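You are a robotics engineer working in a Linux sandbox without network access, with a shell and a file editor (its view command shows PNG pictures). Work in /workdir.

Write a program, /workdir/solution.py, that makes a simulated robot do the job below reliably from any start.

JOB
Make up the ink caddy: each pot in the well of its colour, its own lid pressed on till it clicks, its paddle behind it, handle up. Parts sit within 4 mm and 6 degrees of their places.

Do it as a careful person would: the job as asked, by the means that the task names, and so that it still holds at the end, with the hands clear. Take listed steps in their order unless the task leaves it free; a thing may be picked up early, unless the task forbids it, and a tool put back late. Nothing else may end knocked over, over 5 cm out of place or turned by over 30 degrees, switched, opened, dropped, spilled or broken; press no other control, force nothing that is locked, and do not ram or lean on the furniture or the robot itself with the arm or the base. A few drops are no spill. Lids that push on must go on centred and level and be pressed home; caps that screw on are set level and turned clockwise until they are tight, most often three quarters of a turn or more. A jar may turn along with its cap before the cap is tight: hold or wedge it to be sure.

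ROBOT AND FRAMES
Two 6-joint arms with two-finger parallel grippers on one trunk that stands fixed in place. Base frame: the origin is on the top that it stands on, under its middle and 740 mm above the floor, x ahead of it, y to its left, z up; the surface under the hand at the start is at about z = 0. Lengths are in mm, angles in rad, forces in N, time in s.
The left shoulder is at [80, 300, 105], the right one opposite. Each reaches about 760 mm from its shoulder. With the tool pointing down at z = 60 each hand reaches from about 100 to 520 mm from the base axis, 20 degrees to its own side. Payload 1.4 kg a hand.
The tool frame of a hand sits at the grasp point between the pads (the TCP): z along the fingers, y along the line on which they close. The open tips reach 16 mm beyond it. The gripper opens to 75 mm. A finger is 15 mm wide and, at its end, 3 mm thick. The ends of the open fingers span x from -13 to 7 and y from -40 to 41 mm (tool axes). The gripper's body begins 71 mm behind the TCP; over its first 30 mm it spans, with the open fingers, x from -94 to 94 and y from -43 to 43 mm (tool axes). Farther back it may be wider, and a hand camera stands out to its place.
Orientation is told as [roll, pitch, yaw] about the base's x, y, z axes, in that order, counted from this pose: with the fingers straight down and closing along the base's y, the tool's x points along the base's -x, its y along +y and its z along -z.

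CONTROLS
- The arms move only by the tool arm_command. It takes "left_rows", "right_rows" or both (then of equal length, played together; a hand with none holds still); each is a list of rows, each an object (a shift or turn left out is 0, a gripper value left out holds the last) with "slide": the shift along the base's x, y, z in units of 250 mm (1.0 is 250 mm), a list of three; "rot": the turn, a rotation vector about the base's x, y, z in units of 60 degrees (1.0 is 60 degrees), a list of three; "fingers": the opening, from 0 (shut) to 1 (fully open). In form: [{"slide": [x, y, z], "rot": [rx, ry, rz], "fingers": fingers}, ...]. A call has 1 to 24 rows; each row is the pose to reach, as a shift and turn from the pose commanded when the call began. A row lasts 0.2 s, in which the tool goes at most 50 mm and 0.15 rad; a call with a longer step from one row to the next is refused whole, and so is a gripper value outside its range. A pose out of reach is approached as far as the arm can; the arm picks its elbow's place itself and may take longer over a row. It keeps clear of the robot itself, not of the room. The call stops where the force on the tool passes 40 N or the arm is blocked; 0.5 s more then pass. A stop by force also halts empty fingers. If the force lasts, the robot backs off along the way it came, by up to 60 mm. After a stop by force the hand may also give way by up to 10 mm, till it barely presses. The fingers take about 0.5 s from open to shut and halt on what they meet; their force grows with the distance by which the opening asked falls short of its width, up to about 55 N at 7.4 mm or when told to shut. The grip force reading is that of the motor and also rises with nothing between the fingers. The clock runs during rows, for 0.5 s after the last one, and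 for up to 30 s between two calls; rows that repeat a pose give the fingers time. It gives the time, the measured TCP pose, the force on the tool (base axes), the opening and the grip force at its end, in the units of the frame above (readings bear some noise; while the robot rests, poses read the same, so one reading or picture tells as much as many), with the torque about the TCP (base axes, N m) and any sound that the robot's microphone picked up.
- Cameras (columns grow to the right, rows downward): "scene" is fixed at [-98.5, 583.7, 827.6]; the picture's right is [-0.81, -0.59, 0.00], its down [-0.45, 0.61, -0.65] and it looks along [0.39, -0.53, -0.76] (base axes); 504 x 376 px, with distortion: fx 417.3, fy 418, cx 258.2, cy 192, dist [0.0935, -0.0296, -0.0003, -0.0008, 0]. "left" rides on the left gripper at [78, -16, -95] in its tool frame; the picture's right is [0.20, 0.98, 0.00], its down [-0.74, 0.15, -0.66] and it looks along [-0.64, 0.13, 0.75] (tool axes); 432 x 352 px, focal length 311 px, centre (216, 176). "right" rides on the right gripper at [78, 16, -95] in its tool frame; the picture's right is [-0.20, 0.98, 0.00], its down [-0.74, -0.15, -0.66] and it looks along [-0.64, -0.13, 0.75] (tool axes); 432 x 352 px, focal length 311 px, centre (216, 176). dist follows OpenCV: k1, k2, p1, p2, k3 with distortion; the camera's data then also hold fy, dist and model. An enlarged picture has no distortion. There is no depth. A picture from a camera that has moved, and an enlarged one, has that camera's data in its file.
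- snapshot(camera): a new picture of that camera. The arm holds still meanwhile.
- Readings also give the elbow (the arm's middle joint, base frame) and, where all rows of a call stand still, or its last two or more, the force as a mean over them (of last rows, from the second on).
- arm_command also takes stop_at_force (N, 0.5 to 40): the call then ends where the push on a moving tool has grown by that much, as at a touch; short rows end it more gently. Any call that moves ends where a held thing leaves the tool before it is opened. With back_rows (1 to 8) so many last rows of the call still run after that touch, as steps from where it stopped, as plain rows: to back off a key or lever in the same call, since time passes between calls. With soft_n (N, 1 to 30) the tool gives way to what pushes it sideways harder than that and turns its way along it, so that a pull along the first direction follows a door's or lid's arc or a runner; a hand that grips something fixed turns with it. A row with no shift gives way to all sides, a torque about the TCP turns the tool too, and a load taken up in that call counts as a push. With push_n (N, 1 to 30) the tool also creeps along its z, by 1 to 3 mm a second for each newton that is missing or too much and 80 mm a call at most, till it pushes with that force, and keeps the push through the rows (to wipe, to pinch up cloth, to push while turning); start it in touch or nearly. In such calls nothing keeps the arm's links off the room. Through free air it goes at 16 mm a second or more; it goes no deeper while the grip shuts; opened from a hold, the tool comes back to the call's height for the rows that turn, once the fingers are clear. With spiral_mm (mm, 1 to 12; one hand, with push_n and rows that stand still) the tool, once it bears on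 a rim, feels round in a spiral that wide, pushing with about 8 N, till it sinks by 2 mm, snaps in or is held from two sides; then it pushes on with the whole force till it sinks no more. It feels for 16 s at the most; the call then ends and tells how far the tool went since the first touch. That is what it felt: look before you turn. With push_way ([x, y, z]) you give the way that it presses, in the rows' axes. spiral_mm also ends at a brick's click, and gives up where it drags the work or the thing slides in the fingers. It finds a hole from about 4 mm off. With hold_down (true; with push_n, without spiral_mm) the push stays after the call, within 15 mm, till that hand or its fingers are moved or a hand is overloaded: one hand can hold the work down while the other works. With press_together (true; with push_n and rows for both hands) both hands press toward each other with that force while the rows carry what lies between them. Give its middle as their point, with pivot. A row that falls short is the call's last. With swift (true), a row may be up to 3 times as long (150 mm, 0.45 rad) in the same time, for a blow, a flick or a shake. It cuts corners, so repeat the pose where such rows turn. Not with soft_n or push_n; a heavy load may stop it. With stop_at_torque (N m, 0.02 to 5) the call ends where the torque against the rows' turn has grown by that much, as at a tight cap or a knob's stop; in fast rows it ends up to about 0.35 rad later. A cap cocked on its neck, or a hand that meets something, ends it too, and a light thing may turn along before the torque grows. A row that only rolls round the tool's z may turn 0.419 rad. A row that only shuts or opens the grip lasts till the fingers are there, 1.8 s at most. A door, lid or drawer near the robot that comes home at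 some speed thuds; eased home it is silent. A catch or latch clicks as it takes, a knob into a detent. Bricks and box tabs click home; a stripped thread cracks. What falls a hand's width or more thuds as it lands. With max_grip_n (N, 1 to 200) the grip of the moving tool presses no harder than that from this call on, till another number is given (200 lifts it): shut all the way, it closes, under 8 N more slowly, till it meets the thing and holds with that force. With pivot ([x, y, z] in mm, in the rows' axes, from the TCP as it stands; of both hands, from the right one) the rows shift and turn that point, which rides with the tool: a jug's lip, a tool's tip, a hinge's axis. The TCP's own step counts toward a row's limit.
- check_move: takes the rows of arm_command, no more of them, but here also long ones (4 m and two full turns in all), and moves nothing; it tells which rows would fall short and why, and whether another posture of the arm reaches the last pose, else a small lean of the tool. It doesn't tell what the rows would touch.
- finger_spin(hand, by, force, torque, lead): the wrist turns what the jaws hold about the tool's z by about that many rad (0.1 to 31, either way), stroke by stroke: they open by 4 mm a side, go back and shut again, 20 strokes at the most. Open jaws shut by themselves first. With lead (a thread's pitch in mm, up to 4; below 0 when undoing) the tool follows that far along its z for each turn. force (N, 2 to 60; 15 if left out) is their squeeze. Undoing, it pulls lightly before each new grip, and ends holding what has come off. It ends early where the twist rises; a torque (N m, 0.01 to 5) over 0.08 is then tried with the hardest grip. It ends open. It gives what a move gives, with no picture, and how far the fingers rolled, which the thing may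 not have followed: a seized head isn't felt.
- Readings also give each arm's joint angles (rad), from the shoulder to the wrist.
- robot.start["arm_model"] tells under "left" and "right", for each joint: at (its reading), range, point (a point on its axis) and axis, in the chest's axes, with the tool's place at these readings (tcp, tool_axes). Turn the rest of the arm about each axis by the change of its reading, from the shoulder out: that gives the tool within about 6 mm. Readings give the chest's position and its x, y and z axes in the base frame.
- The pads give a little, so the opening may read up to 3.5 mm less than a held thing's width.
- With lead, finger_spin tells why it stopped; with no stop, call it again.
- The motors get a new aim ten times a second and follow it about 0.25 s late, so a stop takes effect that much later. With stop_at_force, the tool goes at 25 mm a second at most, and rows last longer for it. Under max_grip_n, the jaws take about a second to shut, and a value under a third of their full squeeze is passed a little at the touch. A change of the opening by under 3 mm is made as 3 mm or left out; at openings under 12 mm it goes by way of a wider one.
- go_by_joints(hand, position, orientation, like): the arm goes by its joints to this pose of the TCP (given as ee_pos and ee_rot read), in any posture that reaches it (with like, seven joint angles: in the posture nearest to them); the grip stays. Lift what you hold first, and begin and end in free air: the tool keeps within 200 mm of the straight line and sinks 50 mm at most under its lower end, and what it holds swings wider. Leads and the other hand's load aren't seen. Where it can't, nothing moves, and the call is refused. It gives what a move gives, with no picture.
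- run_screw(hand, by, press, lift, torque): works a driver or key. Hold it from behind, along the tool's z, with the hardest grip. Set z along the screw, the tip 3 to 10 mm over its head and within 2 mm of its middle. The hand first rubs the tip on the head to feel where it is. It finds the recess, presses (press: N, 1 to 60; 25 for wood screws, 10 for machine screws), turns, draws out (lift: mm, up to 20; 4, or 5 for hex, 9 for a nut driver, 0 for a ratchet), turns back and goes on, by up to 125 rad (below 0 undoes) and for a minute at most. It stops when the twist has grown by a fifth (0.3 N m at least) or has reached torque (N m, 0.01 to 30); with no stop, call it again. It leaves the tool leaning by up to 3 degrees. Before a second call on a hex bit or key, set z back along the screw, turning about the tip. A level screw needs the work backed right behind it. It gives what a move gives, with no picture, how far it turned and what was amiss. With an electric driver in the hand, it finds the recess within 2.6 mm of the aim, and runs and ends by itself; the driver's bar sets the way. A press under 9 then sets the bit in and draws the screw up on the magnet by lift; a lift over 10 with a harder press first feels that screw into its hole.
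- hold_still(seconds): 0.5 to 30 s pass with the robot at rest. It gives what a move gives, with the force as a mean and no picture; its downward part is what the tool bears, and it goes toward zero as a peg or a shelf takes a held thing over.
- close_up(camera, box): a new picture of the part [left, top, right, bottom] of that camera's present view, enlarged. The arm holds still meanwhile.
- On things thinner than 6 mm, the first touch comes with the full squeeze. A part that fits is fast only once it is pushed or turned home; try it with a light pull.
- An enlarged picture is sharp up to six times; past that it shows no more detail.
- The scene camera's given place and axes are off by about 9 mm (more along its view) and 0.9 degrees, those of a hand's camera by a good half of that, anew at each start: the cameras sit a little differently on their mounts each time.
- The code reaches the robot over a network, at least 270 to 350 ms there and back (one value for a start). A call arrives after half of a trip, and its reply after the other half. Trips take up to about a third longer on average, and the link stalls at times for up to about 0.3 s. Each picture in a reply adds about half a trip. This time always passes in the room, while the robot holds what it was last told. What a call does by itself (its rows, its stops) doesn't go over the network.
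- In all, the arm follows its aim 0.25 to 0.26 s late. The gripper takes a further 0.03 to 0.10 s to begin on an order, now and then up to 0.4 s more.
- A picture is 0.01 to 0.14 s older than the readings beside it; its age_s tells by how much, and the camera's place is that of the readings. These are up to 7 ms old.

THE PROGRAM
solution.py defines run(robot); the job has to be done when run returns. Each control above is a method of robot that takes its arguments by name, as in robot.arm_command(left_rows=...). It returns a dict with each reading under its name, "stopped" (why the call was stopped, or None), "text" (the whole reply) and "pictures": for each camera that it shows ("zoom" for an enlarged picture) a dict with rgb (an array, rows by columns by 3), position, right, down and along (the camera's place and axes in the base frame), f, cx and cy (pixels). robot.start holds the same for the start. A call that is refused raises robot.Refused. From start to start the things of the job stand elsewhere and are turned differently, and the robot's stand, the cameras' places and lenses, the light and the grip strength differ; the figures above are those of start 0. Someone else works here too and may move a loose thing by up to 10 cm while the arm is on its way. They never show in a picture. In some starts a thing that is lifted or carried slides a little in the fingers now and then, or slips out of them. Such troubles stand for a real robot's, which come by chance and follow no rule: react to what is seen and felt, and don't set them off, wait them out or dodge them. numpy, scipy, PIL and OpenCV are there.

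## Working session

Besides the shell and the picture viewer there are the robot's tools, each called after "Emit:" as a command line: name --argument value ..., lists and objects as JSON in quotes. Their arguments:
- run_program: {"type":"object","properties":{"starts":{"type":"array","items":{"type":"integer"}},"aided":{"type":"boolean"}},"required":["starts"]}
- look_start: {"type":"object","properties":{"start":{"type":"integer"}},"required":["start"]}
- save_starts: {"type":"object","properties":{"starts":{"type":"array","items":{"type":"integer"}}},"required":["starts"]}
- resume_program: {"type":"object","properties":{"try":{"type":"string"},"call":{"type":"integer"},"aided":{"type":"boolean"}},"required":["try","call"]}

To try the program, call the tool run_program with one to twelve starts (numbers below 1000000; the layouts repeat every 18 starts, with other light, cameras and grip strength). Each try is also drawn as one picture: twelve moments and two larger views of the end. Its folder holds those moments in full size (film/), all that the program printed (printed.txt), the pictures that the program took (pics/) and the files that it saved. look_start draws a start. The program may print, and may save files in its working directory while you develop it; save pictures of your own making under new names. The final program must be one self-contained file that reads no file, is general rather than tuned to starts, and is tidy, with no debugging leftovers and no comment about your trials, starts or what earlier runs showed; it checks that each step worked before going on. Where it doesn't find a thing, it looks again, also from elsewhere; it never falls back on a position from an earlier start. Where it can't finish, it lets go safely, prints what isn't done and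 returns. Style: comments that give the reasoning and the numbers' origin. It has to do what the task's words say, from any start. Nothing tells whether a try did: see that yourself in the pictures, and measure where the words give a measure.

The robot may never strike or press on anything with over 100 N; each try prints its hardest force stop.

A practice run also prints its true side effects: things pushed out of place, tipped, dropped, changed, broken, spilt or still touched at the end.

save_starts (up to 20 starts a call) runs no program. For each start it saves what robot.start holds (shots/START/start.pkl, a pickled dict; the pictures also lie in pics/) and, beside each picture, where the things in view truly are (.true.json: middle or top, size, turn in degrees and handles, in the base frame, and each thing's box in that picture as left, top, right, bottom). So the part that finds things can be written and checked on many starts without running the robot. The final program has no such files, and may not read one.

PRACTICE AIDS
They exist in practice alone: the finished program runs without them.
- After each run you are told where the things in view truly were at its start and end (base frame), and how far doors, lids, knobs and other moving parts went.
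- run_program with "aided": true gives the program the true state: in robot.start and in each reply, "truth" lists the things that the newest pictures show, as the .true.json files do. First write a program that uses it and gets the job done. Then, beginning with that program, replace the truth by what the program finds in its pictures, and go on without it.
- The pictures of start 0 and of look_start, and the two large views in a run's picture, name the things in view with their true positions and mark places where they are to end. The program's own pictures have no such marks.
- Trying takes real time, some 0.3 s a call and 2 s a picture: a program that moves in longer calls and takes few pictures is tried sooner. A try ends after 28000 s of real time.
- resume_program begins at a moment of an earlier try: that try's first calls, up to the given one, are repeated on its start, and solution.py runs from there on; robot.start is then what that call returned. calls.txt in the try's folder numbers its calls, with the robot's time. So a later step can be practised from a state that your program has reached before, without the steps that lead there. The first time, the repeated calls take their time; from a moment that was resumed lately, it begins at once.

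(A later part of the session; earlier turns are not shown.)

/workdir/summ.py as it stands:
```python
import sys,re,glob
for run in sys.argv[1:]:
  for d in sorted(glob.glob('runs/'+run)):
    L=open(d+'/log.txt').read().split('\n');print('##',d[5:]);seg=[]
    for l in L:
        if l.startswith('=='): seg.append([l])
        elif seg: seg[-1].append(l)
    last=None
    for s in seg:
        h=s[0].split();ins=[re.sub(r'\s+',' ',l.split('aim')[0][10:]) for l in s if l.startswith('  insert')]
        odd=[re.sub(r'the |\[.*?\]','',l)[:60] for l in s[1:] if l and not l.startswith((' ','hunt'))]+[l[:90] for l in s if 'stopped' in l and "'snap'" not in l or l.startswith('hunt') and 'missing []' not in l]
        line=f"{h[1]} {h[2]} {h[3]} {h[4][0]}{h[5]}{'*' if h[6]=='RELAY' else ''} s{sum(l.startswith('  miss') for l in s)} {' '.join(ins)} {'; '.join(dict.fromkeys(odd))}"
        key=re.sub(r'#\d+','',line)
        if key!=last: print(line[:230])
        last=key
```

Emit:
run_program --starts '[82,96,100,101,102,103,104,105,106,107]'

```text
start 82: the program ran to its end; ended at 1444 s after 688 calls; force stops 0; side effects: none; picture: runs/039_start82/film.png
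truly, at the start (base frame, mm): ink caddy middle [344.0, -41.0, 25.0], turned -97.0 degrees; blue ink pot middle [409.0, 295.0, 35.0], turned -99.0 degrees; blue ink paddle middle [396.0, -420.0, 59.0], turned -82.0 degrees; yellow ink pot middle [298.0, 359.0, 35.0], turned -99.0 degrees; yellow ink paddle middle [376.0, -283.0, 59.0], turned -82.0 degrees; red ink pot middle [392.0, 377.0, 35.0], turned -81.0 degrees; red ink paddle middle [389.0, -374.0, 59.0], turned -82.0 degrees; white ink pot middle [382.0, 224.0, 35.0], turned -99.0 degrees; white ink paddle middle [402.0, -465.0, 59.0], turned -82.0 degrees; black ink pot middle [283.0, 270.0, 35.0], turned -99.0 degrees; black ink paddle middle [383.0, -329.0, 59.0], turned -82.0 degrees; blue pot lid middle [333.0, -469.0, 16.0], turned -117.0 degrees; yellow pot lid middle [310.0, -290.0, 16.0], turned -117.0 degrees; red pot lid middle [228.0, -347.0, 16.0], turned 27.0 degrees; white pot lid middle [309.0, -386.0, 16.0], turned -82.0 degrees; black pot lid middle [235.0, -437.0, 16.0], turned -82.0 degrees
truly, at the end (base frame, mm): ink caddy middle [344.0, -41.0, 25.0], turned -97.0 degrees; blue ink pot middle [344.0, 88.0, 40.0], turned 177.0 degrees; blue ink paddle middle [407.0, 80.0, 64.0], turned -97.0 degrees; yellow ink pot middle [337.0, 23.0, 40.0], turned 161.0 degrees; yellow ink paddle middle [398.0, 16.0, 64.0], turned -97.0 degrees; red ink pot middle [329.0, -40.0, 40.0], turned -174.0 degrees; red ink paddle middle [394.0, -48.0, 64.0], turned -97.0 degrees; white ink paddle middle [382.0, -111.0, 64.0], turned -97.0 degrees; black ink paddle middle [374.0, -173.0, 64.0], turned -97.0 degrees; blue pot lid middle [344.0, 88.0, 62.0], turned 37.0 degrees; yellow pot lid middle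 [337.0, 23.0, 62.0], turned -59.0 degrees; red pot lid middle [329.0, -40.0, 62.0], turned 66.0 degrees; white pot lid middle [320.0, -104.0, 62.0], turned 54.0 degrees; lid board middle [304.0, -386.0, 19.0], turned -82.0 degrees; pot board middle [335.0, 307.0, 5.0], turned -99.0 degrees; folded teal t-shirt middle [162.0, -773.0, 31.0], turned -89.0 degrees

start 96: the program ran to its end; ended at 1324 s after 618 calls; force stops 0; side effects: none; picture: runs/039_start96/film.png
truly, at the start (base frame, mm): ink caddy middle [325.0, -46.0, 25.0], turned -77.0 degrees; blue ink pot middle [396.0, 281.0, 35.0], turned -96.0 degrees; blue ink paddle middle [398.0, -416.0, 59.0], turned -90.0 degrees; yellow ink paddle middle [397.0, -278.0, 59.0], turned -90.0 degrees; red ink pot middle [389.0, 357.0, 35.0], turned -96.0 degrees; red ink paddle middle [398.0, -370.0, 59.0], turned -90.0 degrees; white ink pot middle [373.0, 208.0, 35.0], turned -96.0 degrees; white ink paddle middle [398.0, -462.0, 59.0], turned -90.0 degrees; black ink pot middle [271.0, 249.0, 35.0], turned -96.0 degrees; black ink paddle middle [396.0, -324.0, 59.0], turned -90.0 degrees; blue pot lid middle [317.0, -449.0, 16.0], turned -90.0 degrees; yellow pot lid middle [326.0, -288.0, 16.0], turned -25.0 degrees; red pot lid middle [236.0, -331.0, 16.0], turned -90.0 degrees; white pot lid middle [316.0, -371.0, 16.0], turned -90.0 degrees; black pot lid middle [236.0, -411.0, 16.0], turned -90.0 degrees; pot board middle [321.0, 289.0, 5.0], turned -96.0 degrees
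truly, at the end (base frame, mm): ink caddy middle [325.0, -46.0, 25.0], turned -77.0 degrees; blue ink pot middle [282.0, 75.0, 40.0], turned -159.0 degrees; blue ink paddle middle [341.0, 89.0, 64.0], turned -76.0 degrees; yellow ink pot middle [295.0, 14.0, 40.0], turned -144.0 degrees; yellow ink paddle middle [356.0, 27.0, 64.0], turned -77.0 degrees; red ink pot middle [310.0, -51.0, 40.0], turned -172.0 degrees; white ink pot middle [325.0, -112.0, 40.0], turned -163.0 degrees; black ink pot middle [340.0, -174.0, 40.0], turned 171.0 degrees; black ink paddle middle [404.0, -158.0, 64.0], turned -77.0 degrees; blue pot lid middle [282.0, 75.0, 62.0], turned 45.0 degrees; yellow pot lid middle [295.0, 14.0, 62.0], turned 39.0 degrees; red pot lid middle [310.0, -51.0, 62.0], turned 49.0 degrees; white pot lid middle [325.0, -112.0, 62.0], turned 74.0 degrees; black pot lid middle [340.0, -174.0, 62.0], turned 51.0 degrees; lid board middle [311.0, -371.0, 19.0], turned -90.0 degrees; pot board middle [321.0, 289.0, 5.0], turned -96.0 degrees

start 100: the program ran to its end; ended at 1332 s after 642 calls; force stops 0; side effects: none; picture: runs/039_start100/film.png
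truly, at the start (base frame, mm): ink caddy middle [344.0, -41.0, 25.0], turned -97.0 degrees; blue ink pot middle [409.0, 295.0, 35.0], turned -99.0 degrees; blue ink paddle middle [396.0, -420.0, 59.0], turned -82.0 degrees; yellow ink pot middle [298.0, 359.0, 35.0], turned -99.0 degrees; yellow ink paddle middle [376.0, -283.0, 59.0], turned -82.0 degrees; red ink pot middle [392.0, 377.0, 35.0], turned -81.0 degrees; red ink paddle middle [389.0, -374.0, 59.0], turned -82.0 degrees; white ink pot middle [382.0, 224.0, 35.0], turned -99.0 degrees; white ink paddle middle [402.0, -465.0, 59.0], turned -82.0 degrees; black ink pot middle [283.0, 270.0, 35.0], turned -99.0 degrees; black ink paddle middle [383.0, -329.0, 59.0], turned -82.0 degrees; blue pot lid middle [333.0, -469.0, 16.0], turned -117.0 degrees; yellow pot lid middle [310.0, -290.0, 16.0], turned -117.0 degrees; red pot lid middle [228.0, -347.0, 16.0], turned 27.0 degrees; white pot lid middle [309.0, -386.0, 16.0], turned -82.0 degrees; black pot lid middle [235.0, -437.0, 16.0], turned -82.0 degrees
truly, at the end (base frame, mm): ink caddy middle [344.0, -41.0, 25.0], turned -97.0 degrees; blue ink pot middle [344.0, 89.0, 40.0], turned 176.0 degrees; blue ink paddle middle [407.0, 80.0, 64.0], turned -98.0 degrees; yellow ink pot middle [336.0, 23.0, 40.0], turned 164.0 degrees; red ink pot middle [328.0, -39.0, 40.0], turned -174.0 degrees; red ink paddle middle [391.0, -47.0, 64.0], turned -97.0 degrees; white ink pot middle [320.0, -102.0, 40.0], turned -177.0 degrees; white ink paddle middle [382.0, -111.0, 64.0], turned -97.0 degrees; black ink pot middle [312.0, -167.0, 40.0], turned 167.0 degrees; black ink paddle middle [377.0, -175.0, 64.0], turned -97.0 degrees; blue pot lid middle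 [344.0, 89.0, 62.0], turned 36.0 degrees; yellow pot lid middle [336.0, 23.0, 62.0], turned -70.0 degrees; red pot lid middle [328.0, -39.0, 62.0], turned 56.0 degrees; white pot lid middle [320.0, -102.0, 62.0], turned 54.0 degrees; black pot lid middle [312.0, -167.0, 62.0], turned 13.0 degrees; lid board middle [304.0, -386.0, 19.0], turned -82.0 degrees

start 101: the program ran to its end; ended at 1519 s after 713 calls; force stops 0; side effects: none; picture: runs/039_start101/film.png
truly, at the start (base frame, mm): ink caddy middle [335.0, 105.0, 25.0], turned -88.0 degrees; blue ink pot middle [404.0, 454.0, 35.0], turned -81.0 degrees; blue ink paddle middle [394.0, -289.0, 59.0], turned -91.0 degrees; yellow ink pot middle [279.0, 479.0, 35.0], turned -81.0 degrees; yellow ink paddle middle [395.0, -151.0, 59.0], turned -91.0 degrees; red ink pot middle [389.0, 522.0, 35.0], turned -7.0 degrees; red ink paddle middle [394.0, -243.0, 59.0], turned -91.0 degrees; white ink pot middle [402.0, 378.0, 35.0], turned -81.0 degrees; white ink paddle middle [393.0, -335.0, 59.0], turned -91.0 degrees; black ink pot middle [293.0, 390.0, 35.0], turned -81.0 degrees; black ink paddle middle [395.0, -197.0, 59.0], turned -91.0 degrees; blue pot lid middle [312.0, -320.0, 16.0], turned -91.0 degrees; yellow pot lid middle [314.0, -164.0, 16.0], turned -91.0 degrees; red pot lid middle [233.0, -201.0, 16.0], turned -91.0 degrees; white pot lid middle [313.0, -242.0, 16.0], turned -91.0 degrees; black pot lid middle [232.0, -281.0, 16.0], turned -91.0 degrees
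truly, at the end (base frame, mm): ink caddy middle [335.0, 105.0, 25.0], turned -88.0 degrees; blue ink pot middle [316.0, 233.0, 40.0], turned -177.0 degrees; blue ink paddle middle [378.0, 234.0, 64.0], turned -88.0 degrees; yellow ink pot middle [319.0, 169.0, 40.0], turned 167.0 degrees; yellow ink paddle middle [384.0, 171.0, 64.0], turned -88.0 degrees; red ink pot middle [320.0, 105.0, 40.0], turned -125.0 degrees; red ink paddle middle [386.0, 106.0, 64.0], turned -88.0 degrees; white ink pot middle [321.0, 41.0, 40.0], turned -166.0 degrees; white ink paddle middle [385.0, 43.0, 64.0], turned -85.0 degrees; black ink pot middle [323.0, -24.0, 40.0], turned -149.0 degrees; black ink paddle middle [388.0, -21.0, 64.0], turned -88.0 degrees; blue pot lid middle [316.0, 233.0, 62.0], turned 77.0 degrees; yellow pot lid middle [319.0, 169.0, 62.0], turned -92.0 degrees; red pot lid middle [320.0, 105.0, 62.0], turned -8.0 degrees; white pot lid middle [321.0, 41.0, 62.0], turned -102.0 degrees; black pot lid middle [323.0, -24.0, 62.0], turned 19.0 degrees

start 102: the program ran to its end; ended at 1470 s after 696 calls; force stops 0; side effects: none; picture: runs/039_start102/film.png
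truly, at the start (base frame, mm): ink caddy middle [321.0, -7.0, 25.0], turned -95.0 degrees; blue ink pot middle [396.0, 349.0, 35.0], turned -101.0 degrees; blue ink paddle middle [392.0, -398.0, 59.0], turned -96.0 degrees; yellow ink pot middle [287.0, 417.0, 35.0], turned -101.0 degrees; yellow ink paddle middle [405.0, -261.0, 59.0], turned -96.0 degrees; red ink pot middle [396.0, 426.0, 35.0], turned -101.0 degrees; red ink paddle middle [396.0, -352.0, 59.0], turned -96.0 degrees; white ink pot middle [367.0, 279.0, 35.0], turned -101.0 degrees; white ink paddle middle [387.0, -444.0, 59.0], turned -96.0 degrees; black ink pot middle [251.0, 327.0, 35.0], turned 13.0 degrees; black ink paddle middle [400.0, -307.0, 59.0], turned -96.0 degrees; blue pot lid middle [308.0, -422.0, 16.0], turned -96.0 degrees; yellow pot lid middle [324.0, -253.0, 16.0], turned -28.0 degrees; red pot lid middle [239.0, -297.0, 16.0], turned -96.0 degrees; white pot lid middle [315.0, -345.0, 16.0], turned -96.0 degrees; black pot lid middle [232.0, -377.0, 16.0], turned -96.0 degrees
truly, at the end (base frame, mm): ink caddy middle [321.0, -7.0, 25.0], turned -95.0 degrees; blue ink pot middle [318.0, 122.0, 40.0], turned 172.0 degrees; blue ink paddle middle [379.0, 116.0, 64.0], turned -95.0 degrees; yellow ink pot middle [312.0, 59.0, 40.0], turned 142.0 degrees; yellow ink paddle middle [374.0, 52.0, 64.0], turned -96.0 degrees; red ink pot middle [307.0, -5.0, 40.0], turned 153.0 degrees; red ink paddle middle [368.0, -10.0, 64.0], turned -95.0 degrees; white ink pot middle [301.0, -69.0, 40.0], turned -176.0 degrees; white ink paddle middle [363.0, -75.0, 64.0], turned -95.0 degrees; black ink pot middle [296.0, -133.0, 40.0], turned -72.0 degrees; black ink paddle middle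 [361.0, -139.0, 64.0], turned -94.0 degrees; blue pot lid middle [318.0, 122.0, 62.0], turned 74.0 degrees; yellow pot lid middle [312.0, 59.0, 62.0], turned -22.0 degrees; red pot lid middle [307.0, -5.0, 62.0], turned -75.0 degrees; white pot lid middle [301.0, -69.0, 62.0], turned 49.0 degrees; black pot lid middle [296.0, -133.0, 62.0], turned 35.0 degrees

start 103: the program ran to its end; ended at 1376 s after 653 calls; force stops 0; side effects: none; picture: runs/039_start103/film.png
truly, at the start (base frame, mm): ink caddy middle [387.0, 11.0, 25.0], turned -96.0 degrees; blue ink pot middle [411.0, 370.0, 35.0], turned -94.0 degrees; blue ink paddle middle [392.0, -397.0, 59.0], turned -90.0 degrees; yellow ink pot middle [295.0, 423.0, 35.0], turned -94.0 degrees; yellow ink paddle middle [391.0, -259.0, 59.0], turned -90.0 degrees; red ink pot middle [402.0, 446.0, 35.0], turned -94.0 degrees; red ink paddle middle [392.0, -351.0, 59.0], turned -90.0 degrees; white ink pot middle [391.0, 296.0, 35.0], turned -94.0 degrees; white ink paddle middle [392.0, -443.0, 59.0], turned -90.0 degrees; black ink pot middle [288.0, 334.0, 35.0], turned -94.0 degrees; black ink paddle middle [391.0, -306.0, 59.0], turned -90.0 degrees; blue pot lid middle [310.0, -429.0, 16.0], turned -90.0 degrees; yellow pot lid middle [310.0, -273.0, 16.0], turned -90.0 degrees; red pot lid middle [230.0, -311.0, 16.0], turned -90.0 degrees; white pot lid middle [310.0, -351.0, 16.0], turned -90.0 degrees; black pot lid middle [230.0, -391.0, 16.0], turned -90.0 degrees
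truly, at the end (base frame, mm): ink caddy middle [387.0, 11.0, 25.0], turned -96.0 degrees; blue ink pot middle [383.0, 139.0, 40.0], turned 166.0 degrees; blue ink paddle middle [446.0, 134.0, 64.0], turned -96.0 degrees; yellow ink pot middle [377.0, 77.0, 40.0], turned 152.0 degrees; yellow ink paddle middle [441.0, 70.0, 64.0], turned -96.0 degrees; red ink pot middle [371.0, 12.0, 40.0], turned 158.0 degrees; red ink paddle middle [434.0, 7.0, 64.0], turned -96.0 degrees; white ink pot middle [365.0, -50.0, 40.0], turned -174.0 degrees; white ink paddle middle [428.0, -57.0, 64.0], turned -96.0 degrees; black ink paddle middle [421.0, -120.0, 64.0], turned -96.0 degrees; blue pot lid middle [383.0, 139.0, 62.0], turned 48.0 degrees; yellow pot lid middle [377.0, 77.0, 62.0], turned -104.0 degrees; red pot lid middle [371.0, 12.0, 62.0], turned 21.0 degrees; white pot lid middle [365.0, -50.0, 62.0], turned 53.0 degrees; lid board middle [305.0, -351.0, 19.0], turned -90.0 degrees; pot board middle [336.0, 375.0, 5.0], turned -94.0 degrees

start 104: the program ran to its end; ended at 1526 s after 729 calls; force stops 0; side effects: none; picture: runs/039_start104/film.png
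truly, at the start (base frame, mm): ink caddy middle [352.0, 102.0, 25.0], turned -95.0 degrees; blue ink pot middle [374.0, 481.0, 35.0], turned -75.0 degrees; blue ink paddle middle [407.0, -271.0, 59.0], turned -89.0 degrees; yellow ink pot middle [247.0, 493.0, 35.0], turned -75.0 degrees; yellow ink paddle middle [410.0, -133.0, 59.0], turned -90.0 degrees; red ink pot middle [354.0, 542.0, 35.0], turned 13.0 degrees; red ink paddle middle [410.0, -225.0, 59.0], turned -90.0 degrees; white ink pot middle [401.0, 404.0, 35.0], turned -68.0 degrees; white ink paddle middle [408.0, -318.0, 59.0], turned -90.0 degrees; black ink pot middle [271.0, 406.0, 35.0], turned -75.0 degrees; black ink paddle middle [410.0, -179.0, 59.0], turned -90.0 degrees; blue pot lid middle [326.0, -304.0, 16.0], turned -89.0 degrees; yellow pot lid middle [325.0, -147.0, 16.0], turned -89.0 degrees; red pot lid middle [246.0, -186.0, 16.0], turned -90.0 degrees; white pot lid middle [326.0, -226.0, 16.0], turned -89.0 degrees; black pot lid middle [246.0, -266.0, 16.0], turned -90.0 degrees
truly, at the end (base frame, mm): ink caddy middle [352.0, 102.0, 25.0], turned -95.0 degrees; blue ink pot middle [347.0, 232.0, 40.0], turned -68.0 degrees; blue ink paddle middle [409.0, 226.0, 64.0], turned -95.0 degrees; yellow ink pot middle [341.0, 168.0, 40.0], turned 156.0 degrees; yellow ink paddle middle [408.0, 162.0, 64.0], turned -95.0 degrees; red ink pot middle [336.0, 104.0, 40.0], turned -130.0 degrees; red ink paddle middle [403.0, 99.0, 64.0], turned -95.0 degrees; white ink pot middle [330.0, 39.0, 40.0], turned -163.0 degrees; white ink paddle middle [394.0, 34.0, 64.0], turned -94.0 degrees; black ink pot middle [325.0, -23.0, 40.0], turned -151.0 degrees; black ink paddle middle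 [392.0, -29.0, 64.0], turned -95.0 degrees; blue pot lid middle [347.0, 232.0, 62.0], turned 145.0 degrees; yellow pot lid middle [341.0, 168.0, 62.0], turned -112.0 degrees; red pot lid middle [336.0, 104.0, 62.0], turned -28.0 degrees; white pot lid middle [330.0, 39.0, 62.0], turned -123.0 degrees; black pot lid middle [325.0, -23.0, 62.0], turned 8.0 degrees

start 105: the program ran to its end; ended at 1463 s after 676 calls; force stops 0; side effects: none; picture: runs/039_start105/film.png
truly, at the start (base frame, mm): ink caddy middle [339.0, -48.0, 25.0], turned -95.0 degrees; blue ink pot middle [404.0, 309.0, 35.0], turned -84.0 degrees; blue ink paddle middle [411.0, -416.0, 59.0], turned -90.0 degrees; yellow ink pot middle [280.0, 341.0, 35.0], turned -84.0 degrees; yellow ink paddle middle [411.0, -278.0, 59.0], turned -90.0 degrees; red ink pot middle [381.0, 382.0, 35.0], turned -84.0 degrees; red ink paddle middle [411.0, -370.0, 59.0], turned -90.0 degrees; white ink pot middle [397.0, 233.0, 35.0], turned -84.0 degrees; black ink pot middle [289.0, 251.0, 35.0], turned -84.0 degrees; black ink paddle middle [411.0, -324.0, 59.0], turned -90.0 degrees; blue pot lid middle [343.0, -456.0, 16.0], turned 80.0 degrees; yellow pot lid middle [330.0, -292.0, 16.0], turned -90.0 degrees; red pot lid middle [250.0, -330.0, 16.0], turned -90.0 degrees; white pot lid middle [330.0, -370.0, 16.0], turned -90.0 degrees; pot board middle [329.0, 301.0, 5.0], turned -84.0 degrees; lid board middle [325.0, -370.0, 19.0], turned -90.0 degrees
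truly, at the end (base frame, mm): ink caddy middle [339.0, -48.0, 25.0], turned -95.0 degrees; blue ink pot middle [335.0, 82.0, 40.0], turned -172.0 degrees; blue ink paddle middle [401.0, 75.0, 64.0], turned -95.0 degrees; yellow ink pot middle [330.0, 18.0, 40.0], turned -179.0 degrees; yellow ink paddle middle [392.0, 11.0, 64.0], turned -94.0 degrees; red ink pot middle [325.0, -46.0, 40.0], turned -169.0 degrees; red ink paddle middle [386.0, -51.0, 64.0], turned -95.0 degrees; white ink pot middle [320.0, -111.0, 40.0], turned -153.0 degrees; white ink paddle middle [380.0, -116.0, 64.0], turned -95.0 degrees; black ink pot middle [312.0, -174.0, 40.0], turned -173.0 degrees; black ink paddle middle [375.0, -179.0, 64.0], turned -94.0 degrees; blue pot lid middle [335.0, 82.0, 62.0], turned 124.0 degrees; yellow pot lid middle [330.0, 18.0, 62.0], turned -112.0 degrees; red pot lid middle [325.0, -46.0, 62.0], turned 12.0 degrees; white pot lid middle [320.0, -111.0, 62.0], turned 20.0 degrees; black pot lid middle [312.0, -174.0, 62.0], turned 91.0 degrees

start 106: the program ran to its end; ended at 1355 s after 630 calls; force stops 0; side effects: none; picture: runs/039_start106/film.png
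truly, at the start (base frame, mm): ink caddy middle [375.0, -10.0, 25.0], turned -95.0 degrees; blue ink pot middle [430.0, 364.0, 35.0], turned 34.0 degrees; blue ink paddle middle [401.0, -363.0, 59.0], turned -86.0 degrees; yellow ink pot middle [292.0, 404.0, 35.0], turned -91.0 degrees; yellow ink paddle middle [391.0, -226.0, 59.0], turned -86.0 degrees; red ink pot middle [397.0, 453.0, 35.0], turned -10.0 degrees; red ink paddle middle [398.0, -318.0, 59.0], turned -86.0 degrees; white ink pot middle [396.0, 283.0, 35.0], turned -91.0 degrees; white ink paddle middle [404.0, -409.0, 59.0], turned -86.0 degrees; black ink pot middle [279.0, 317.0, 35.0], turned -159.0 degrees; black ink paddle middle [394.0, -270.0, 59.0], turned -86.0 degrees; blue pot lid middle [322.0, -401.0, 16.0], turned -86.0 degrees; yellow pot lid middle [311.0, -246.0, 16.0], turned -86.0 degrees; red pot lid middle [236.0, -270.0, 16.0], turned -56.0 degrees; white pot lid middle [317.0, -324.0, 16.0], turned -86.0 degrees; black pot lid middle [240.0, -370.0, 16.0], turned -86.0 degrees
truly, at the end (base frame, mm): ink caddy middle [375.0, -10.0, 25.0], turned -95.0 degrees; blue ink pot middle [371.0, 120.0, 40.0], turned -55.0 degrees; blue ink paddle middle [433.0, 114.0, 64.0], turned -95.0 degrees; yellow ink pot middle [366.0, 57.0, 40.0], turned 166.0 degrees; yellow ink paddle middle [428.0, 49.0, 64.0], turned -96.0 degrees; red ink pot middle [360.0, -9.0, 40.0], turned -120.0 degrees; red ink paddle middle [422.0, -13.0, 64.0], turned -95.0 degrees; white ink pot middle [353.0, -71.0, 40.0], turned -160.0 degrees; white ink paddle middle [416.0, -77.0, 64.0], turned -95.0 degrees; black ink paddle middle [411.0, -141.0, 64.0], turned -94.0 degrees; blue pot lid middle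 [371.0, 120.0, 62.0], turned 53.0 degrees; yellow pot lid middle [366.0, 57.0, 62.0], turned -117.0 degrees; red pot lid middle [360.0, -9.0, 62.0], turned 50.0 degrees; white pot lid middle [353.0, -71.0, 62.0], turned 49.0 degrees; lid board middle [312.0, -324.0, 19.0], turned -86.0 degrees; pot board middle [337.0, 359.0, 5.0], turned -91.0 degrees

start 107: the program ran to its end; ended at 1367 s after 634 calls; force stops 0; side effects: none; picture: runs/039_start107/film.png
truly, at the start (base frame, mm): ink caddy middle [384.0, -10.0, 25.0], turned -98.0 degrees; blue ink pot middle [400.0, 325.0, 35.0], turned -85.0 degrees; blue ink paddle middle [402.0, -374.0, 59.0], turned -91.0 degrees; yellow ink pot middle [268.0, 373.0, 35.0], turned 84.0 degrees; yellow ink paddle middle [405.0, -236.0, 59.0], turned -91.0 degrees; red ink pot middle [370.0, 389.0, 35.0], turned -89.0 degrees; red ink paddle middle [402.0, -328.0, 59.0], turned -91.0 degrees; white ink pot middle [373.0, 239.0, 35.0], turned -89.0 degrees; white ink paddle middle [401.0, -420.0, 59.0], turned -91.0 degrees; black ink pot middle [267.0, 266.0, 35.0], turned -89.0 degrees; black ink paddle middle [404.0, -282.0, 59.0], turned -91.0 degrees; blue pot lid middle [320.0, -404.0, 16.0], turned -91.0 degrees; yellow pot lid middle [323.0, -248.0, 16.0], turned -91.0 degrees; red pot lid middle [242.0, -284.0, 16.0], turned -91.0 degrees; white pot lid middle [321.0, -326.0, 16.0], turned -91.0 degrees; black pot lid middle [240.0, -364.0, 16.0], turned -91.0 degrees
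truly, at the end (base frame, mm): ink caddy middle [384.0, -10.0, 25.0], turned -98.0 degrees; blue ink pot middle [388.0, 120.0, 40.0], turned -180.0 degrees; blue ink paddle middle [453.0, 109.0, 64.0], turned -98.0 degrees; yellow ink pot middle [378.0, 55.0, 40.0], turned -26.0 degrees; yellow ink paddle middle [441.0, 47.0, 64.0], turned -98.0 degrees; red ink pot middle [369.0, -7.0, 40.0], turned 168.0 degrees; red ink paddle middle [431.0, -16.0, 64.0], turned -98.0 degrees; white ink pot middle [359.0, -72.0, 40.0], turned -152.0 degrees; white ink paddle middle [422.0, -79.0, 64.0], turned -98.0 degrees; black ink paddle middle [413.0, -143.0, 64.0], turned -98.0 degrees; blue pot lid middle [388.0, 120.0, 62.0], turned 47.0 degrees; yellow pot lid middle [378.0, 55.0, 62.0], turned -113.0 degrees; red pot lid middle [369.0, -7.0, 62.0], turned 7.0 degrees; white pot lid middle [359.0, -72.0, 62.0], turned 51.0 degrees; pot board middle [311.0, 312.0, 5.0], turned -89.0 degrees; lid board middle [316.0, -326.0, 19.0], turned -91.0 degrees
```

```bash
cd /workdir && for d in runs/039_*; do echo "$d: $(grep -v '^END' $d/printed.txt | tr '\n' ';' | cut -c1-400)"; done; python3 summ.py '039_*' | awk '/^##/ || /;|RELAY|slip|met|miss|isn|can|held/' | cut -c1-200 | head -60
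```

```text
runs/039_start100: 
runs/039_start101: 
runs/039_start102: 
runs/039_start103: 
runs/039_start104: 
runs/039_start105: 
runs/039_start106: 
runs/039_start107: 
runs/039_start82: 
runs/039_start96: 
## 039_start100
black paddle #589 r10 s6 614 False [ 0.1 -0.1 29.6]  630 True [ 0.7 -0.1 -0.4]  black paddle has met rim of its place; caddy is made up; END 642
## 039_start101
yellow lid #267 l10 s0  yellow lid isn't seen where it was
black paddle #646 r18 s8 670 False [ 1.8 1. 24.4]  687 False [ 0.4 1.1 42.8]  699 True [0.2 0.5 0.6]  black paddle has met rim of its place; caddy is made up; END 713
## 039_start102
black paddle #630 r10 s7 667 False [ 1.4 1. 28.1]  684 True [-0.4 -0.1 0.4]  black paddle has met rim of its place; caddy is made up; END 696
## 039_start103
black paddle #613 r10 s3 641 True [ 1.6 0.1 -2.3]  caddy is made up; END 653
## 039_start104
white pot #106 l10 s0  white pot has slipped out of left hand;   #115 stopped stopped in row 5 (left hand): the held thing left the tool; the commanded p;   #115 text ['stopped in row 5 (left hand): t
yellow lid #315 l10 s0  yellow lid isn't seen where it was
black paddle #688 r14 s3 715 True [ 0.6 0.2 -0.9]  caddy is made up; END 729
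## 039_start105
white lid #366 r10 s0  right hand was held up on its way to 
white lid #377 r14 s0  right hand was held up on its way to 
white lid #388 r5 s0  right hand was held up on its way to 
blue paddle #447 r22* s0  blue paddle isn't seen where it was
black paddle #636 r10 s3 664 True [ 1.7 0.3 -2.2]  caddy is made up; END 676
## 039_start106
black pot #58 l10* s0  black pot isn't seen where it was
black paddle #592 r10 s3 618 True [ 1.3 0.6 -2. ]  caddy is made up; END 630
## 039_start107
black paddle #593 r10 s3 622 True [ 1.8 -0.1 -1.2]  caddy is made up; END 634
## 039_start82
black pot #62 l10* s0  black pot isn't seen where it was
black paddle #652 r10 s2 676 True [ 2.6 0.3 -1.1]  caddy is made up; END 688
## 039_start96
yellow lid #291 r14 s0  right hand was held up on its way to 
white paddle #545 r10 s2 569 True [-0.3 0.4 0.1]  arms can't take black paddle to its place
black paddle #582 r10 s2 606 True [ 0.4 -0.9 -2.5]  caddy is made up; END 618
```

```bash
cd /workdir && cat dev_log.py | head -120; awk '/== #366/,/== #4[0-9][0-9]/' runs/039_start105/log.txt | cut -c1-220 | head -70
```

```text
import pickle,time,os,traceback,sys
OUT=open('log.txt','w',buffering=1)
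def print(*a): OUT.write(' '.join(map(str,a))+'\n')
from PIL import Image
np.set_printoptions(suppress=True,precision=1,linewidth=200)
CAP=1200
class Spy:
    def __init__(s,robot): s.r=robot;s.start=robot.start;s.Refused=robot.Refused;s.n=0;s.keys=None;s.loud=False
    def __getattr__(s,name):
        def call(**k):
            if s.n>=CAP: raise SystemError('call cap')
            r=getattr(s.r,name)(**k);s.n+=1;s.last=r
            if name=='arm_command':
                s.keys=s.keys or set(r)
                extra={x:r[x] for x in r if x not in s.keys and 'allow a turn' not in x and 'mean force' not in x and 'stops so far' not in x}
                side='left' if 'left_rows' in k else 'right'
                if r['stopped'] or extra: print(f'  #{s.n} stopped',r['stopped'],extra)
                if s.loud: print(f'  #{s.n}',side,'pos',np.array(r[side+'_ee_pos']),'F',np.array(r[side+'_wrist_force']),'w',r[side+'_gripper_width'],r[side+'_gripper_force'])
                odd=[l for l in r['text'].split('\n') if not l.startswith(('left_','right_','t:','chest')) and 'allow a turn' not in l and 'stops so far' not in l]
                if odd and s.odd!=odd: print(f'  #{s.n} text',odd)
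                s.odd=odd
            return r
        return call
    odd=None
SPY=[None];SHOTS=[];FITS=[]
def pose_txt(P): return f"{P[:3,3]} tilt {np.degrees(turn_of(inv(upright(0,yaw_of(P)))@P))[:2]} yaw {np.degrees(yaw_of(P)):.1f}"
def spy_on(cls,name,after):
    old=getattr(cls,name)
    def new(self,*a,**k):
        out=old(self,*a,**k);after(self,out,*a);return out
    setattr(cls,name,new)
def _fit(self,fit,thing,view,*a):
    self.lastfit=fit;RECENT.append(fit);del RECENT[:-20]
    if not SHOTS or SHOTS[-1][0] is not view.rgb: flush();SHOTS.append([view.rgb,view,{},SPY[0].n])
    old=SHOTS[-1][2].get(str(thing))
    if fit.good or not old or not old[0].good: SHOTS[-1][2][str(thing)]=(fit,thing.edges(apply(inv(fit.pose),view.eye))[0])
def flush():
    while SHOTS:
        rgb,view,fits,n=SHOTS.pop();im=cv2.resize((255*rgb**.8*(.7+.3*view.open[...,None])).astype('uint8'),None,fx=2,fy=2,interpolation=cv2.INTER_CUBIC)
        for name,(fit,pts) in fits.items():
            for u in view.pixels(apply(fit.pose,pts))*2: cv2.circle(im,tuple(np.clip(u,-9,9999).astype(int)),1,(0,255,0) if fit.good else (255,0,255),-1)
        cv2.putText(im,str(n),(5,22),0,.8,(255,255,0),2);os.makedirs('ov',exist_ok=True);Image.fromarray(im).save(f'ov/{n:03d}.jpg',quality=85)
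def ftxt(f): return f"[{f.count} {f.share:.2f} r{getattr(f,'resemblance',1):.2f} v{f.visible:.2f}]"
spy_on(Cell,'fit',_fit)
spy_on(Arm,'calibrate',lambda s,o,*a:MISS.append(o[1]))
MISS=[];RECENT=[]
spy_on(Cell,'calibrate',lambda s,m,a:print('calib',a.side,MISS[-1],np.degrees(a.offsets),a.mount[:3,3],'z',a.stance[2,3].round(1),'cast',a.cast*100,pose_txt(s.caddy.pose),'#',SPY[0].n))
spy_on(Cell,'hunt',lambda s,left,things,a:print('hunt #',SPY[0].n,'missing',[str(t) for t in left],[f'{t} {t.pose[:3,3]} {t.floor:.0f}' for t in things if t.local is not None]))
spy_on(Job,'route',lambda s,o,t,b:print(f'== {t} #{SPY[0].n}',o[0].side,round(np.degrees(o[1])),'direct' if o[2] is b else 'RELAY',o[2].pose[:3,3]))
def _load(s,o,a,v,e):
    o=min(RECENT[::-1],key=lambda f:norm(turn_of(inv(f.pose)@a.load.pose)))
    SHOTS[-1][2][str(a.load)]=(o,a.load.edges(apply(inv(o.pose),v.eye))[0]);o.good=True
    print(f'  load #{SPY[0].n}',ftxt(o),'in hand',a.load.local[:3,3],pose_txt(a.load.pose))
spy_on(Job,'sight_load',_load)
spy_on(Cell,'locate_caddy',lambda s,o,v,*e:print(f'  caddy',o,ftxt(s.lastfit),pose_txt(s.caddy.pose)))
spy_on(Job,'sight',lambda s,o,a,b:print(f'  miss',(a.load.pose-b.pose)[:3,3],ftxt(s.lastfit) if isinstance(b.carrier,Pot) else ''))
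spy_on(Job,'insert',lambda s,o,a,b:print(f'  insert #{SPY[0].n}',o,(a.load.pose-b.pose)[:3,3],'aim',(a.aimed_pose-a.pose)[:3,3],'F',np.array(SPY[0].last[a.side+'_wrist_force'])))
spy_on(Cell,'locate',lambda s,o,t,v:(t.carrier or not o) and t.local is not None and print(f'  locate #{SPY[0].n}',t,o,ftxt(s.lastfit),(t.pose-s.berth(t).pose)[:3,3] if t.carrier else ''))
spy_on(Cell,'locate',lambda s,o,t,v:o and isinstance(t,Toppled) and print(f'  toppled #{SPY[0].n}',t,pose_txt(t.pose),t.floor,ftxt(s.lastfit)))
spy_on(Arm,'grip',lambda s,o,w,*q:print(f'  grip #{SPY[0].n}',w,'->',s.width,o[s.side+'_gripper_force'],'at',s.pose[:3,3]))
_move=Arm.move
def move(s,corners,*a):
    try: return _move(s,corners,*a)
    except Trouble as e:
        print(f'  held #{SPY[0].n}',(s.pose-corners[-1])[:3,3],'F',np.array(SPY[0].last.get(s.side+'_wrist_force',0)),'lean',np.degrees(lean_of(s.pose)).round(),'yaw',np.degrees(yaw_of(s.pose)).round());raise
Arm.move=move
spy_on(Arm,'settle',lambda s,o,g,p,t:print(f'  settle #{SPY[0].n}',apply(s.pose,p)-apply(g,p)))
def save(job,name):
    robots=[a.robot for a in job.arms]
    for a in job.arms: a.robot=None
    job.robot=None;job.lastfit=None
    pickle.dump(state(job),open(name,'wb'))
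    for a,r in zip(job.arms,robots): a.robot=r
    job.robot=robots[0]
def state(job):
    th=[job.caddy]+job.parts+list(job.toppled.values());ref=lambda x:None if x is None else ('a',job.arms.index(x)) if x in job.arms else ('t',th.index(x))
    return dict(n=SPY[0].n,things=[{**t.__dict__,'carrier':ref(t.carrier),'parts':None,'berth':None} for t in th],arms=[{**a.__dict__,'load':ref(a.load)} for a in job.arms])
def restore(robot,name):
    S=pickle.load(open(name,'rb'));now=robot.start;robot.start=pickle.load(open(os.path.dirname(name)+'/start.pkl','rb'));job=Job(robot);robot.n=S['n']
    th=[job.caddy]+job.parts+list(job.toppled.values());ref=lambda x:x and (job.arms if x[0]=='a' else th)[x[1]]
    for t,d in zip(th,S['things']): t.__dict__.update(d);t.carrier=ref(d['carrier'])
    for a,d in zip(job.arms,S['arms']): a.__dict__.update(d);a.load=ref(d['load']);a.robot=robot
    return job
def begin(robot,resume=None):
    SPY[0]=robot=Spy(robot)
    JOB[0]=job=restore(robot,resume) if resume else Job(robot)
    pickle.dump(robot.start,open('start.pkl','wb'))
    return job
def mark(job): save(job,f'at{SPY[0].n}.pkl')
JOB=[None]
def _pic(arm,pic,*a):
    os.makedirs('views',exist_ok=True)
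    S=state(JOB[0]);S['arms']=[{**d,'robot':None} for d in S['arms']]
    pickle.dump(dict(S,pic=pic,side=arm.side,truth=SPY[0].last.get('truth')),open(f'views/{SPY[0].n:03d}.pkl','wb'))
spy_on(Arm,'picture',_pic)
```

```bash
cd /workdir && grep -n -A42 'white lid #366' runs/039_start105/log.txt | cut -c1-200; echo; grep -n -A14 'yellow lid #291' runs/039_start96/log.txt | cut -c1-200; echo; grep -B8 -A6 "can't take" runs/039_start96/log.txt | cut -c1-200
```

```text
195:== white lid #366 right 10 direct [ 326.7 -109.7   55.2]
196-  locate #369 white paddle False [8 0.12 r0.21 v1.00] 
197-  held #374 [-4.8  0.6 17. ] F [ 0.2 -0.3  0.2] lean 10.0 yaw -64.0
198-the right hand was held up on its way to [ 332. -367.   27.]
199-hunt # 377 missing [] ['white lid [ 331.9 -369.8    8. ] 9']
200-== white lid #377 right 14 direct [ 326.7 -109.7   55.2]
201-  locate #379 white paddle False [13 0.20 r0.27 v1.00] 
202-  held #385 [-19.5   3.   12.8] F [ 1.6  1.3 -1.3] lean 12.0 yaw -65.0
203-the right hand was held up on its way to [ 331. -367.   27.]
204-hunt # 388 missing [] ['white lid [ 329.6 -369.8    7.9] 9']
205-== white lid #388 right 5 direct [ 326.7 -109.7   55.2]
206-  settle #395 [ 0.2 -0.3 -0.1]
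207-  held #397 [ 0.6 -0.8 23.1] F [-2.1  0.1 -1.7] lean 5.0 yaw -65.0
208-the right hand was held up on its way to [ 329. -368.   27.]
209-hunt # 399 missing [] ['white lid [ 329.9 -368.3    7.7] 9']
210-== white lid #399 right 18 direct [ 326.7 -109.7   55.2]
211-  locate #401 white paddle False [16 0.25 r0.12 v1.00] 
212-  grip #405 0.0 -> 48.4 52.4 at [ 327.8 -364.9   26.6]
213-  load #410 [34 0.87 r0.54 v0.72] in hand [ 3.1 -0.1 18.8] [ 294.6 -142.9   81. ] tilt [-0.1  0.3] yaw 45.1
214-  caddy True [305 0.80 r1.00 v0.39] [344.2 -46.6  -1.7] tilt [-0.1 -0.1] yaw -94.9
215-  miss [-29.2 -33.9  27.6] [0 0.00 r0.12 v0.00]
216-  settle #414 [-0.1  0.5 -1.2]
217-  load #415 [34 0.89 r0.34 v0.70] in hand [ 3.1 -0.1 18.7] [ 323.7 -108.6   73.4] tilt [-0.4  0.5] yaw 45.3
218-  caddy True [234 0.80 r1.00 v0.30] [346.  -47.7  -1.4] tilt [0.1 0.1] yaw -95.2
219-  miss [-1.8  2.2 19.8] [11 1.00 r0.38 v0.12]
220-  settle #417 [ 0.  -0.   1.4]
221-  load #418 [34 0.87 r0.25 v0.72] in hand [ 3.  -0.1 19. ] [ 325.8 -110.7   75.7] tilt [-0.1  0.1] yaw 45.3
222-  caddy True [237 0.80 r1.00 v0.30] [345.7 -47.8  -1.5] tilt [ 0.1 -0. ] yaw -95.2
223-  miss [ 0.4  0.1 22.2] [11 0.92 r0.38 v0.13]
224-  #420 stopped None {'heard': 'snap'}
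225-  #420 text ['head pan, tilt: [-0.122, 0.988]', 'heard: snap']
226-  insert #420 True [-0.2  0.3  1. ] aim [  0.5  -0.1 -15.4] F [-1.  -0.6 12. ]
227-  #421 text ['head pan, tilt: [-0.122, 0.988]']
228-  grip #422 60.0 -> 60.5 0.1 at [ 324.8 -112.    76.8]
229-  caddy True [365 0.79 r1.00 v0.49] [345.9 -47.   -0.7] tilt [ 0.  -0.1] yaw -94.9
230-  locate #425 white lid True [49 0.91 r0.67 v1.00] [ 0.6 -0.1  1.4]
231-hunt # 425 missing [] ['white lid [ 326.6 -110.2   55.8] 55']
232-== black lid #425 right 10 direct [ 320.1 -173.2   54.4]
233-  grip #432 0.0 -> 49.0 52.1 at [ 252.1 -423.7   28.9]
234-  load #436 [29 0.76 r0.60 v0.70] in hand [ 4.3  0.  19.6] [ 293.6 -212.7   79.4] tilt [0.3 1.4] yaw 55.3
235-  caddy True [207 0.78 r1.00 v0.28] [343.9 -46.1  -2.7] tilt [ 0.  -0.1] yaw -94.7
236-  miss [-24.7 -40.4  26.9] [0 0.00 r0.13 v0.00]
237-  settle #439 [ 0.3 -0.2 -1.3]

135:== yellow lid #291 right 14 direct [286.   16.8  56.9]
136-  held #298 [-4.3  0.3 17.5] F [ 0.4 -0.5 -1.7] lean 13.0 yaw 3.0
137-the right hand was held up on its way to [ 309. -284.   29.]
138-hunt # 300 missing [] ['yellow lid [ 312.2 -284.5    9.3] 9']
139-== yellow lid #300 right 18 direct [286.   16.8  56.9]
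140-  grip #307 0.0 -> 48.4 56.0 at [ 307.1 -281.5   27.3]
141-  load #311 [32 0.86 r0.73 v0.69] in hand [ 1.9 -0.2 19.5] [270.6 -23.8  78.4] tilt [0.3 0. ] yaw 65.3
142-  caddy True [170 0.66 r1.00 v0.23] [312.4 -41.   -0.8] tilt [-0.3  0.1] yaw -76.5
143-  miss [-12.4 -41.5  24. ] [5 1.00 r0.12 v0.04]
144-  settle #317 [ 0.2  0.5 -2.7]
145-  load #318 [32 0.86 r0.72 v0.69] in hand [ 1.9 -0.1 20.2] [283.2  18.5  72. ] tilt [0.3 1.2] yaw 65.3
146-  caddy True [130 0.64 r1.00 v0.18] [313.4 -42.3  -0.4] tilt [-0.3  0. ] yaw -76.8
147-  miss [-0.6  1.1 17.2] [35 0.83 r0.36 v0.35]
148-  settle #323 [-0.1 -0.1 -0.3]
149-  load #324 [32 0.86 r0.70 v0.69] in hand [ 1.9 -0.2 20.3] [283.8  17.2  75.5] tilt [0.  0.7] yaw 65.2

  load #567 [98 0.95 r0.11 v0.68] in hand [ 7.2 -0.1 71.6] [375.1 -92.5  58.9] tilt [ 0.1 -2.2] yaw 13.7
  caddy True [89 0.79 r1.00 v0.06] [312.8 -42.1  -0.4] tilt [0.  0.2] yaw -76.7
  miss [-0.1  0.6 45.5] 
  insert #569 True [-0.3  0.4  0.1] aim [-0.4  0.5 -1.8] F [0.6 0.9 2. ]
  grip #571 23.6 -> 23.9 0.0 at [370.8 -94.5  89.7]
  caddy True [182 0.72 r1.00 v0.29] [312.1 -40.8   0.1] tilt [0.  0.1] yaw -76.4
  locate #574 white paddle True [55 0.95 r0.42 v1.00] [-0.3  0.   0.2]
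hunt # 574 missing [] ['white paddle [374.5 -91.5  14.2] 14']
the arms can't take the black paddle to its place
  caddy True [153 0.69 r1.00 v0.26] [313.2 -40.1   1. ] tilt [-0.1  0.1] yaw -76.6
  locate #576 blue lid True [39 0.72 r0.83 v1.00] [0.7 0.9 0.6]
  locate #576 yellow lid True [44 0.81 r0.67 v1.00] [0.2 0.3 1. ]
  locate #576 red lid True [26 0.76 r0.44 v0.63] [-0.3 -0.7 -0.5]
  locate #576 white lid False [2 0.07 r0.26 v0.52] [0. 0. 0.]
  locate #576 black lid False [9 0.64 r0.20 v0.26] [0. 0. 0.]
```

```bash
cd /workdir && ls runs/039_start105 && sed -n 368,376p runs/039_start105/calls.txt | cut -c1-700; grep -h 'held #' runs/03[0-9]_*/log.txt | cut -c1-120 | head -30; grep -l 'held #' runs/*/log.txt; grep calib runs/039_start105/log.txt runs/039_start96/log.txt | cut -c1-260
```

```text
calls.txt
film
film.png
log.txt
ov
pics
printed.txt
solution.py
start.pkl
views
368 809.6 s arm_command
369 810.0 s snapshot
370 813.6 s arm_command
371 813.9 s snapshot
372 815.9 s arm_command
373 817.6 s arm_command
374 819.4 s arm_command
375 824.2 s arm_command
376 825.4 s arm_command
  held #567 [ -1.6  -1.8 -37.7] F [3.7 3.1 9. ] lean 15.0 yaw -9.0
  held #172 [ 0.4 -2.5 -1.2] F [0.3 0.2 0.7] lean 5.0 yaw 60.0
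  held #230 [ 1.7 -0.7  4. ] F [ 1.7 -0.2  0.4] lean 11.0 yaw -20.0
  held #309 [ 23.1 -98.7   1.6] F [ 4.8 -4.1  3.3] lean 6.0 yaw -93.0
  held #176 [ -0.2   0.5 -18.7] F [-0.7 -0.4  0.4] lean 11.0 yaw 20.0
  held #110 [-0.3 -0.3 46.4] F [-0.6  1.9  0. ] lean -20.0 yaw -148.0
  held #122 [-0.6  0.2 48.5] F [-0.5 -0.1  1.6] lean -20.0 yaw -147.0
  held #134 [-0.3  0.8 42.9] F [-1.   2.1  1.1] lean -20.0 yaw -147.0
  held #145 [-1.7  1.2 47.6] F [0.4 0.9 1.6] lean -20.0 yaw -147.0
  held #155 [-1.1  0.7 43.8] F [ 0.  -0.6  0.5] lean -20.0 yaw -148.0
  held #166 [-0.8  1.3 47.5] F [-0.3  0.4  1.9] lean -20.0 yaw -147.0
  held #178 [ 1.1  1.2 34.6] F [-1.7  0.3  1.1] lean -20.0 yaw -147.0
  held #152 [3.5 1.4 1.8] F [-0.9  0.2  0.4] lean 1.0 yaw 30.0
  held #192 [  3.   -1.2 -13.6] F [ 0.8 -0.3  0.5] lean 0.0 yaw -12.0
  held #182 [0.5 0.2 8. ] F [-0.5  1.5  1. ] lean 47.0 yaw -55.0
  held #310 [ 0.5 -2.9 -2.5] F [0.4 0.6 1.1] lean 50.0 yaw -35.0
  held #362 [ 1.3  0.3 -5.5] F [-1.1 -0.4  0.9] lean 11.0 yaw 77.0
    print(f'  held #{SPY[0].n}',(s.pose-corners[-1])[:3,3],'F',np.array(SPY[0].last[s.side+'_wrist_force']),'lean',np.de
  held #330 [ 6.3 -0.8  5.2] F [-7.5  1.5 13. ] lean 16.0 yaw 13.0
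  held #143 [ 1.2  0.6 -8.4] F [-0.7 -0.5 -2.6] lean 10.0 yaw 70.0
  held #178 [ 3.6 -0.1  3.4] F [ 0.6  1.8 -0.3] lean 11.0 yaw 14.0
  held #89 [0.6 0.1 2.2] F [ 1.7 -1.3 -0.2] lean 22.0 yaw -24.0
  held #535 [ -2.8  -2.3 -33.5] F [2.9 3.4 9.5] lean 8.0 yaw -0.0
  held #421 [20.3 -2.4 11.5] F [-9.5  4.4 27.6] lean 15.0 yaw -32.0
  held #431 [ 8.1 -1.7  9. ] F [-10.8   1.6  20.4] lean 16.0 yaw -32.0
  held #446 [ 1.2  4.7 30. ] F [-2.5 -0.6  3.7] lean 6.0 yaw -31.0
  held #456 [ 6.  -2.3  6.3] F [-4.7 -0.6 13. ] lean 20.0 yaw -32.0
  held #464 [ 5.4 -0.5 13.5] F [-8.5  1.3 25.8] lean 2.0 yaw -31.0
  held #479 [23.6 -2.1  8.9] F [-5.5  4.9 29.7] lean 15.0 yaw -31.0
  held #72 [-1.  -0.6 -3.2] F [ 0.7  0.2 -1. ] lean 11.0 yaw -6.0
runs/028_start11/log.txt
runs/028_start13/log.txt
runs/028_start3/log.txt
runs/028_start4/log.txt
runs/028_start7/log.txt
runs/029_start17/log.txt
runs/029_start4/log.txt
runs/030_start36/log.txt
runs/030_start38/log.txt
runs/030_start40/log.txt
runs/030_start41/log.txt
runs/031_start38/log.txt
runs/032_start36/log.txt
runs/032_start40/log.txt
runs/033_start55/log.txt
runs/033_start57/log.txt
runs/033_start58/log.txt
runs/033_start62/log.txt
runs/033_start66/log.txt
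runs/034_start55/log.txt
runs/034_start82/log.txt
runs/035_start82/log.txt
runs/035_start91/log.txt
runs/035_start93/log.txt
runs/035_start96/log.txt
runs/038_start3/log.txt
runs/039_start104/log.txt
runs/039_start105/log.txt
runs/039_start96/log.txt
runs/039_start105/log.txt:calib left [0.9 0.9 0.4 0.5 0.7 1.  1.5] [ 0.  -0.4 -0.6 -3.6 -0.7  0.6] [ 80.  -11.  -93.7] z 1.0 cast [ 96.  100.   96.2] [352.1 -48.1   0. ] tilt [0. 0.] yaw -95.8 # 19
runs/039_start105/log.txt:calib right [0.7 0.5 0.4 0.5 0.6 0.5 1.5] [ 0.  -0.4 -0.4 -0.7 -1.  -0.3] [ 76.1  16.4 -93.4] z 0.5 cast [ 95.4 100.   94.5] [340.5 -47.3   0. ] tilt [0. 0.] yaw -94.3 # 36
runs/039_start96/log.txt:calib left [0.7 0.9 0.6 0.5 0.4 0.2 1.3] [ 0.  -0.3 -0.2  2.5  3.1  2. ] [ 81.2 -11.2 -91.9] z -1.9 cast [101.2 100.   93.6] [319.  -40.4   0. ] tilt [0. 0.] yaw -76.6 # 23
runs/039_start96/log.txt:calib right [0.6 0.7 0.1 0.5 0.6 0.9 0.7] [ 0.  -0.3 -0.2  4.2 -0.8  1.2] [ 72.7  20.5 -83.7] z -1.5 cast [100.9 100.   94.8] [307. -43.   0.] tilt [0. 0.] yaw -76.6 # 40
```

```bash
cd /workdir && cat off.py raw.py | head -40; ls runs/039_start105/views | awk -F. '$1>=360 && $1<=405' | tr '\n' ' '
```

```text
"""offline: load a saved view with the job state"""
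import os,sys
os.makedirs('/tmp/off',exist_ok=True);HERE=os.getcwd();os.chdir('/tmp/off')
exec(open('/workdir/core.py').read()+open('/workdir/dev_log.py').read());os.chdir(HERE)
import builtins;print=builtins.print
class R:
    Refused=Exception
def load(run,n):
    r=R();r.start=None;SPY[0]=s=Spy(r);s.start=None
    S=pickle.load(open(f'/workdir/runs/{run}/views/{n:03d}.pkl','rb'))
    s.start=pickle.load(open(f'/workdir/runs/{run}/start.pkl','rb'));job=Job(s);s.n=n
    th=[job.caddy]+job.parts+list(job.toppled.values());ref=lambda x:x and (job.arms if x[0]=='a' else th)[x[1]]
    for t,d in zip(th,S['things']): t.__dict__.update({k:v for k,v in d.items() if k not in ('parts','berth')});t.carrier=ref(d['carrier'])
    for a,d in zip(job.arms,S['arms']): a.__dict__.update(d);a.load=ref(d['load']);a.robot=s
    arm=getattr(job,S['side']);JOB[0]=job
    return job,arm,arm.view(S['pic'])
import sys,pickle,numpy as np,cv2
from PIL import Image
# raw.py out cols scale run:n ...
out,cols,scale=sys.argv[1],int(sys.argv[2]),float(sys.argv[3]);ims=[]
for a in sys.argv[4:]:
    run,n=a.split(':');run=run if 'start' in run else run.replace('_','_start')
    im=pickle.load(open(f'runs/{run}/views/{int(n):03d}.pkl','rb'))['pic']['rgb'].astype('uint8')
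    im=cv2.resize(im,(int(432*scale),int(352*scale)),interpolation=cv2.INTER_CUBIC);cv2.putText(im,a,(4,im.shape[0]-6),0,.5,(255,255,0),1);ims.append(im)
while len(ims)%cols: ims.append(0*ims[0])
Image.fromarray(np.vstack([np.hstack(ims[i:i+cols]) for i in range(0,len(ims),cols)])).save(out)
366.pkl 369.pkl 371.pkl 377.pkl 379.pkl 381.pkl 388.pkl 390.pkl 393.pkl 399.pkl 401.pkl 403.pkl 
```

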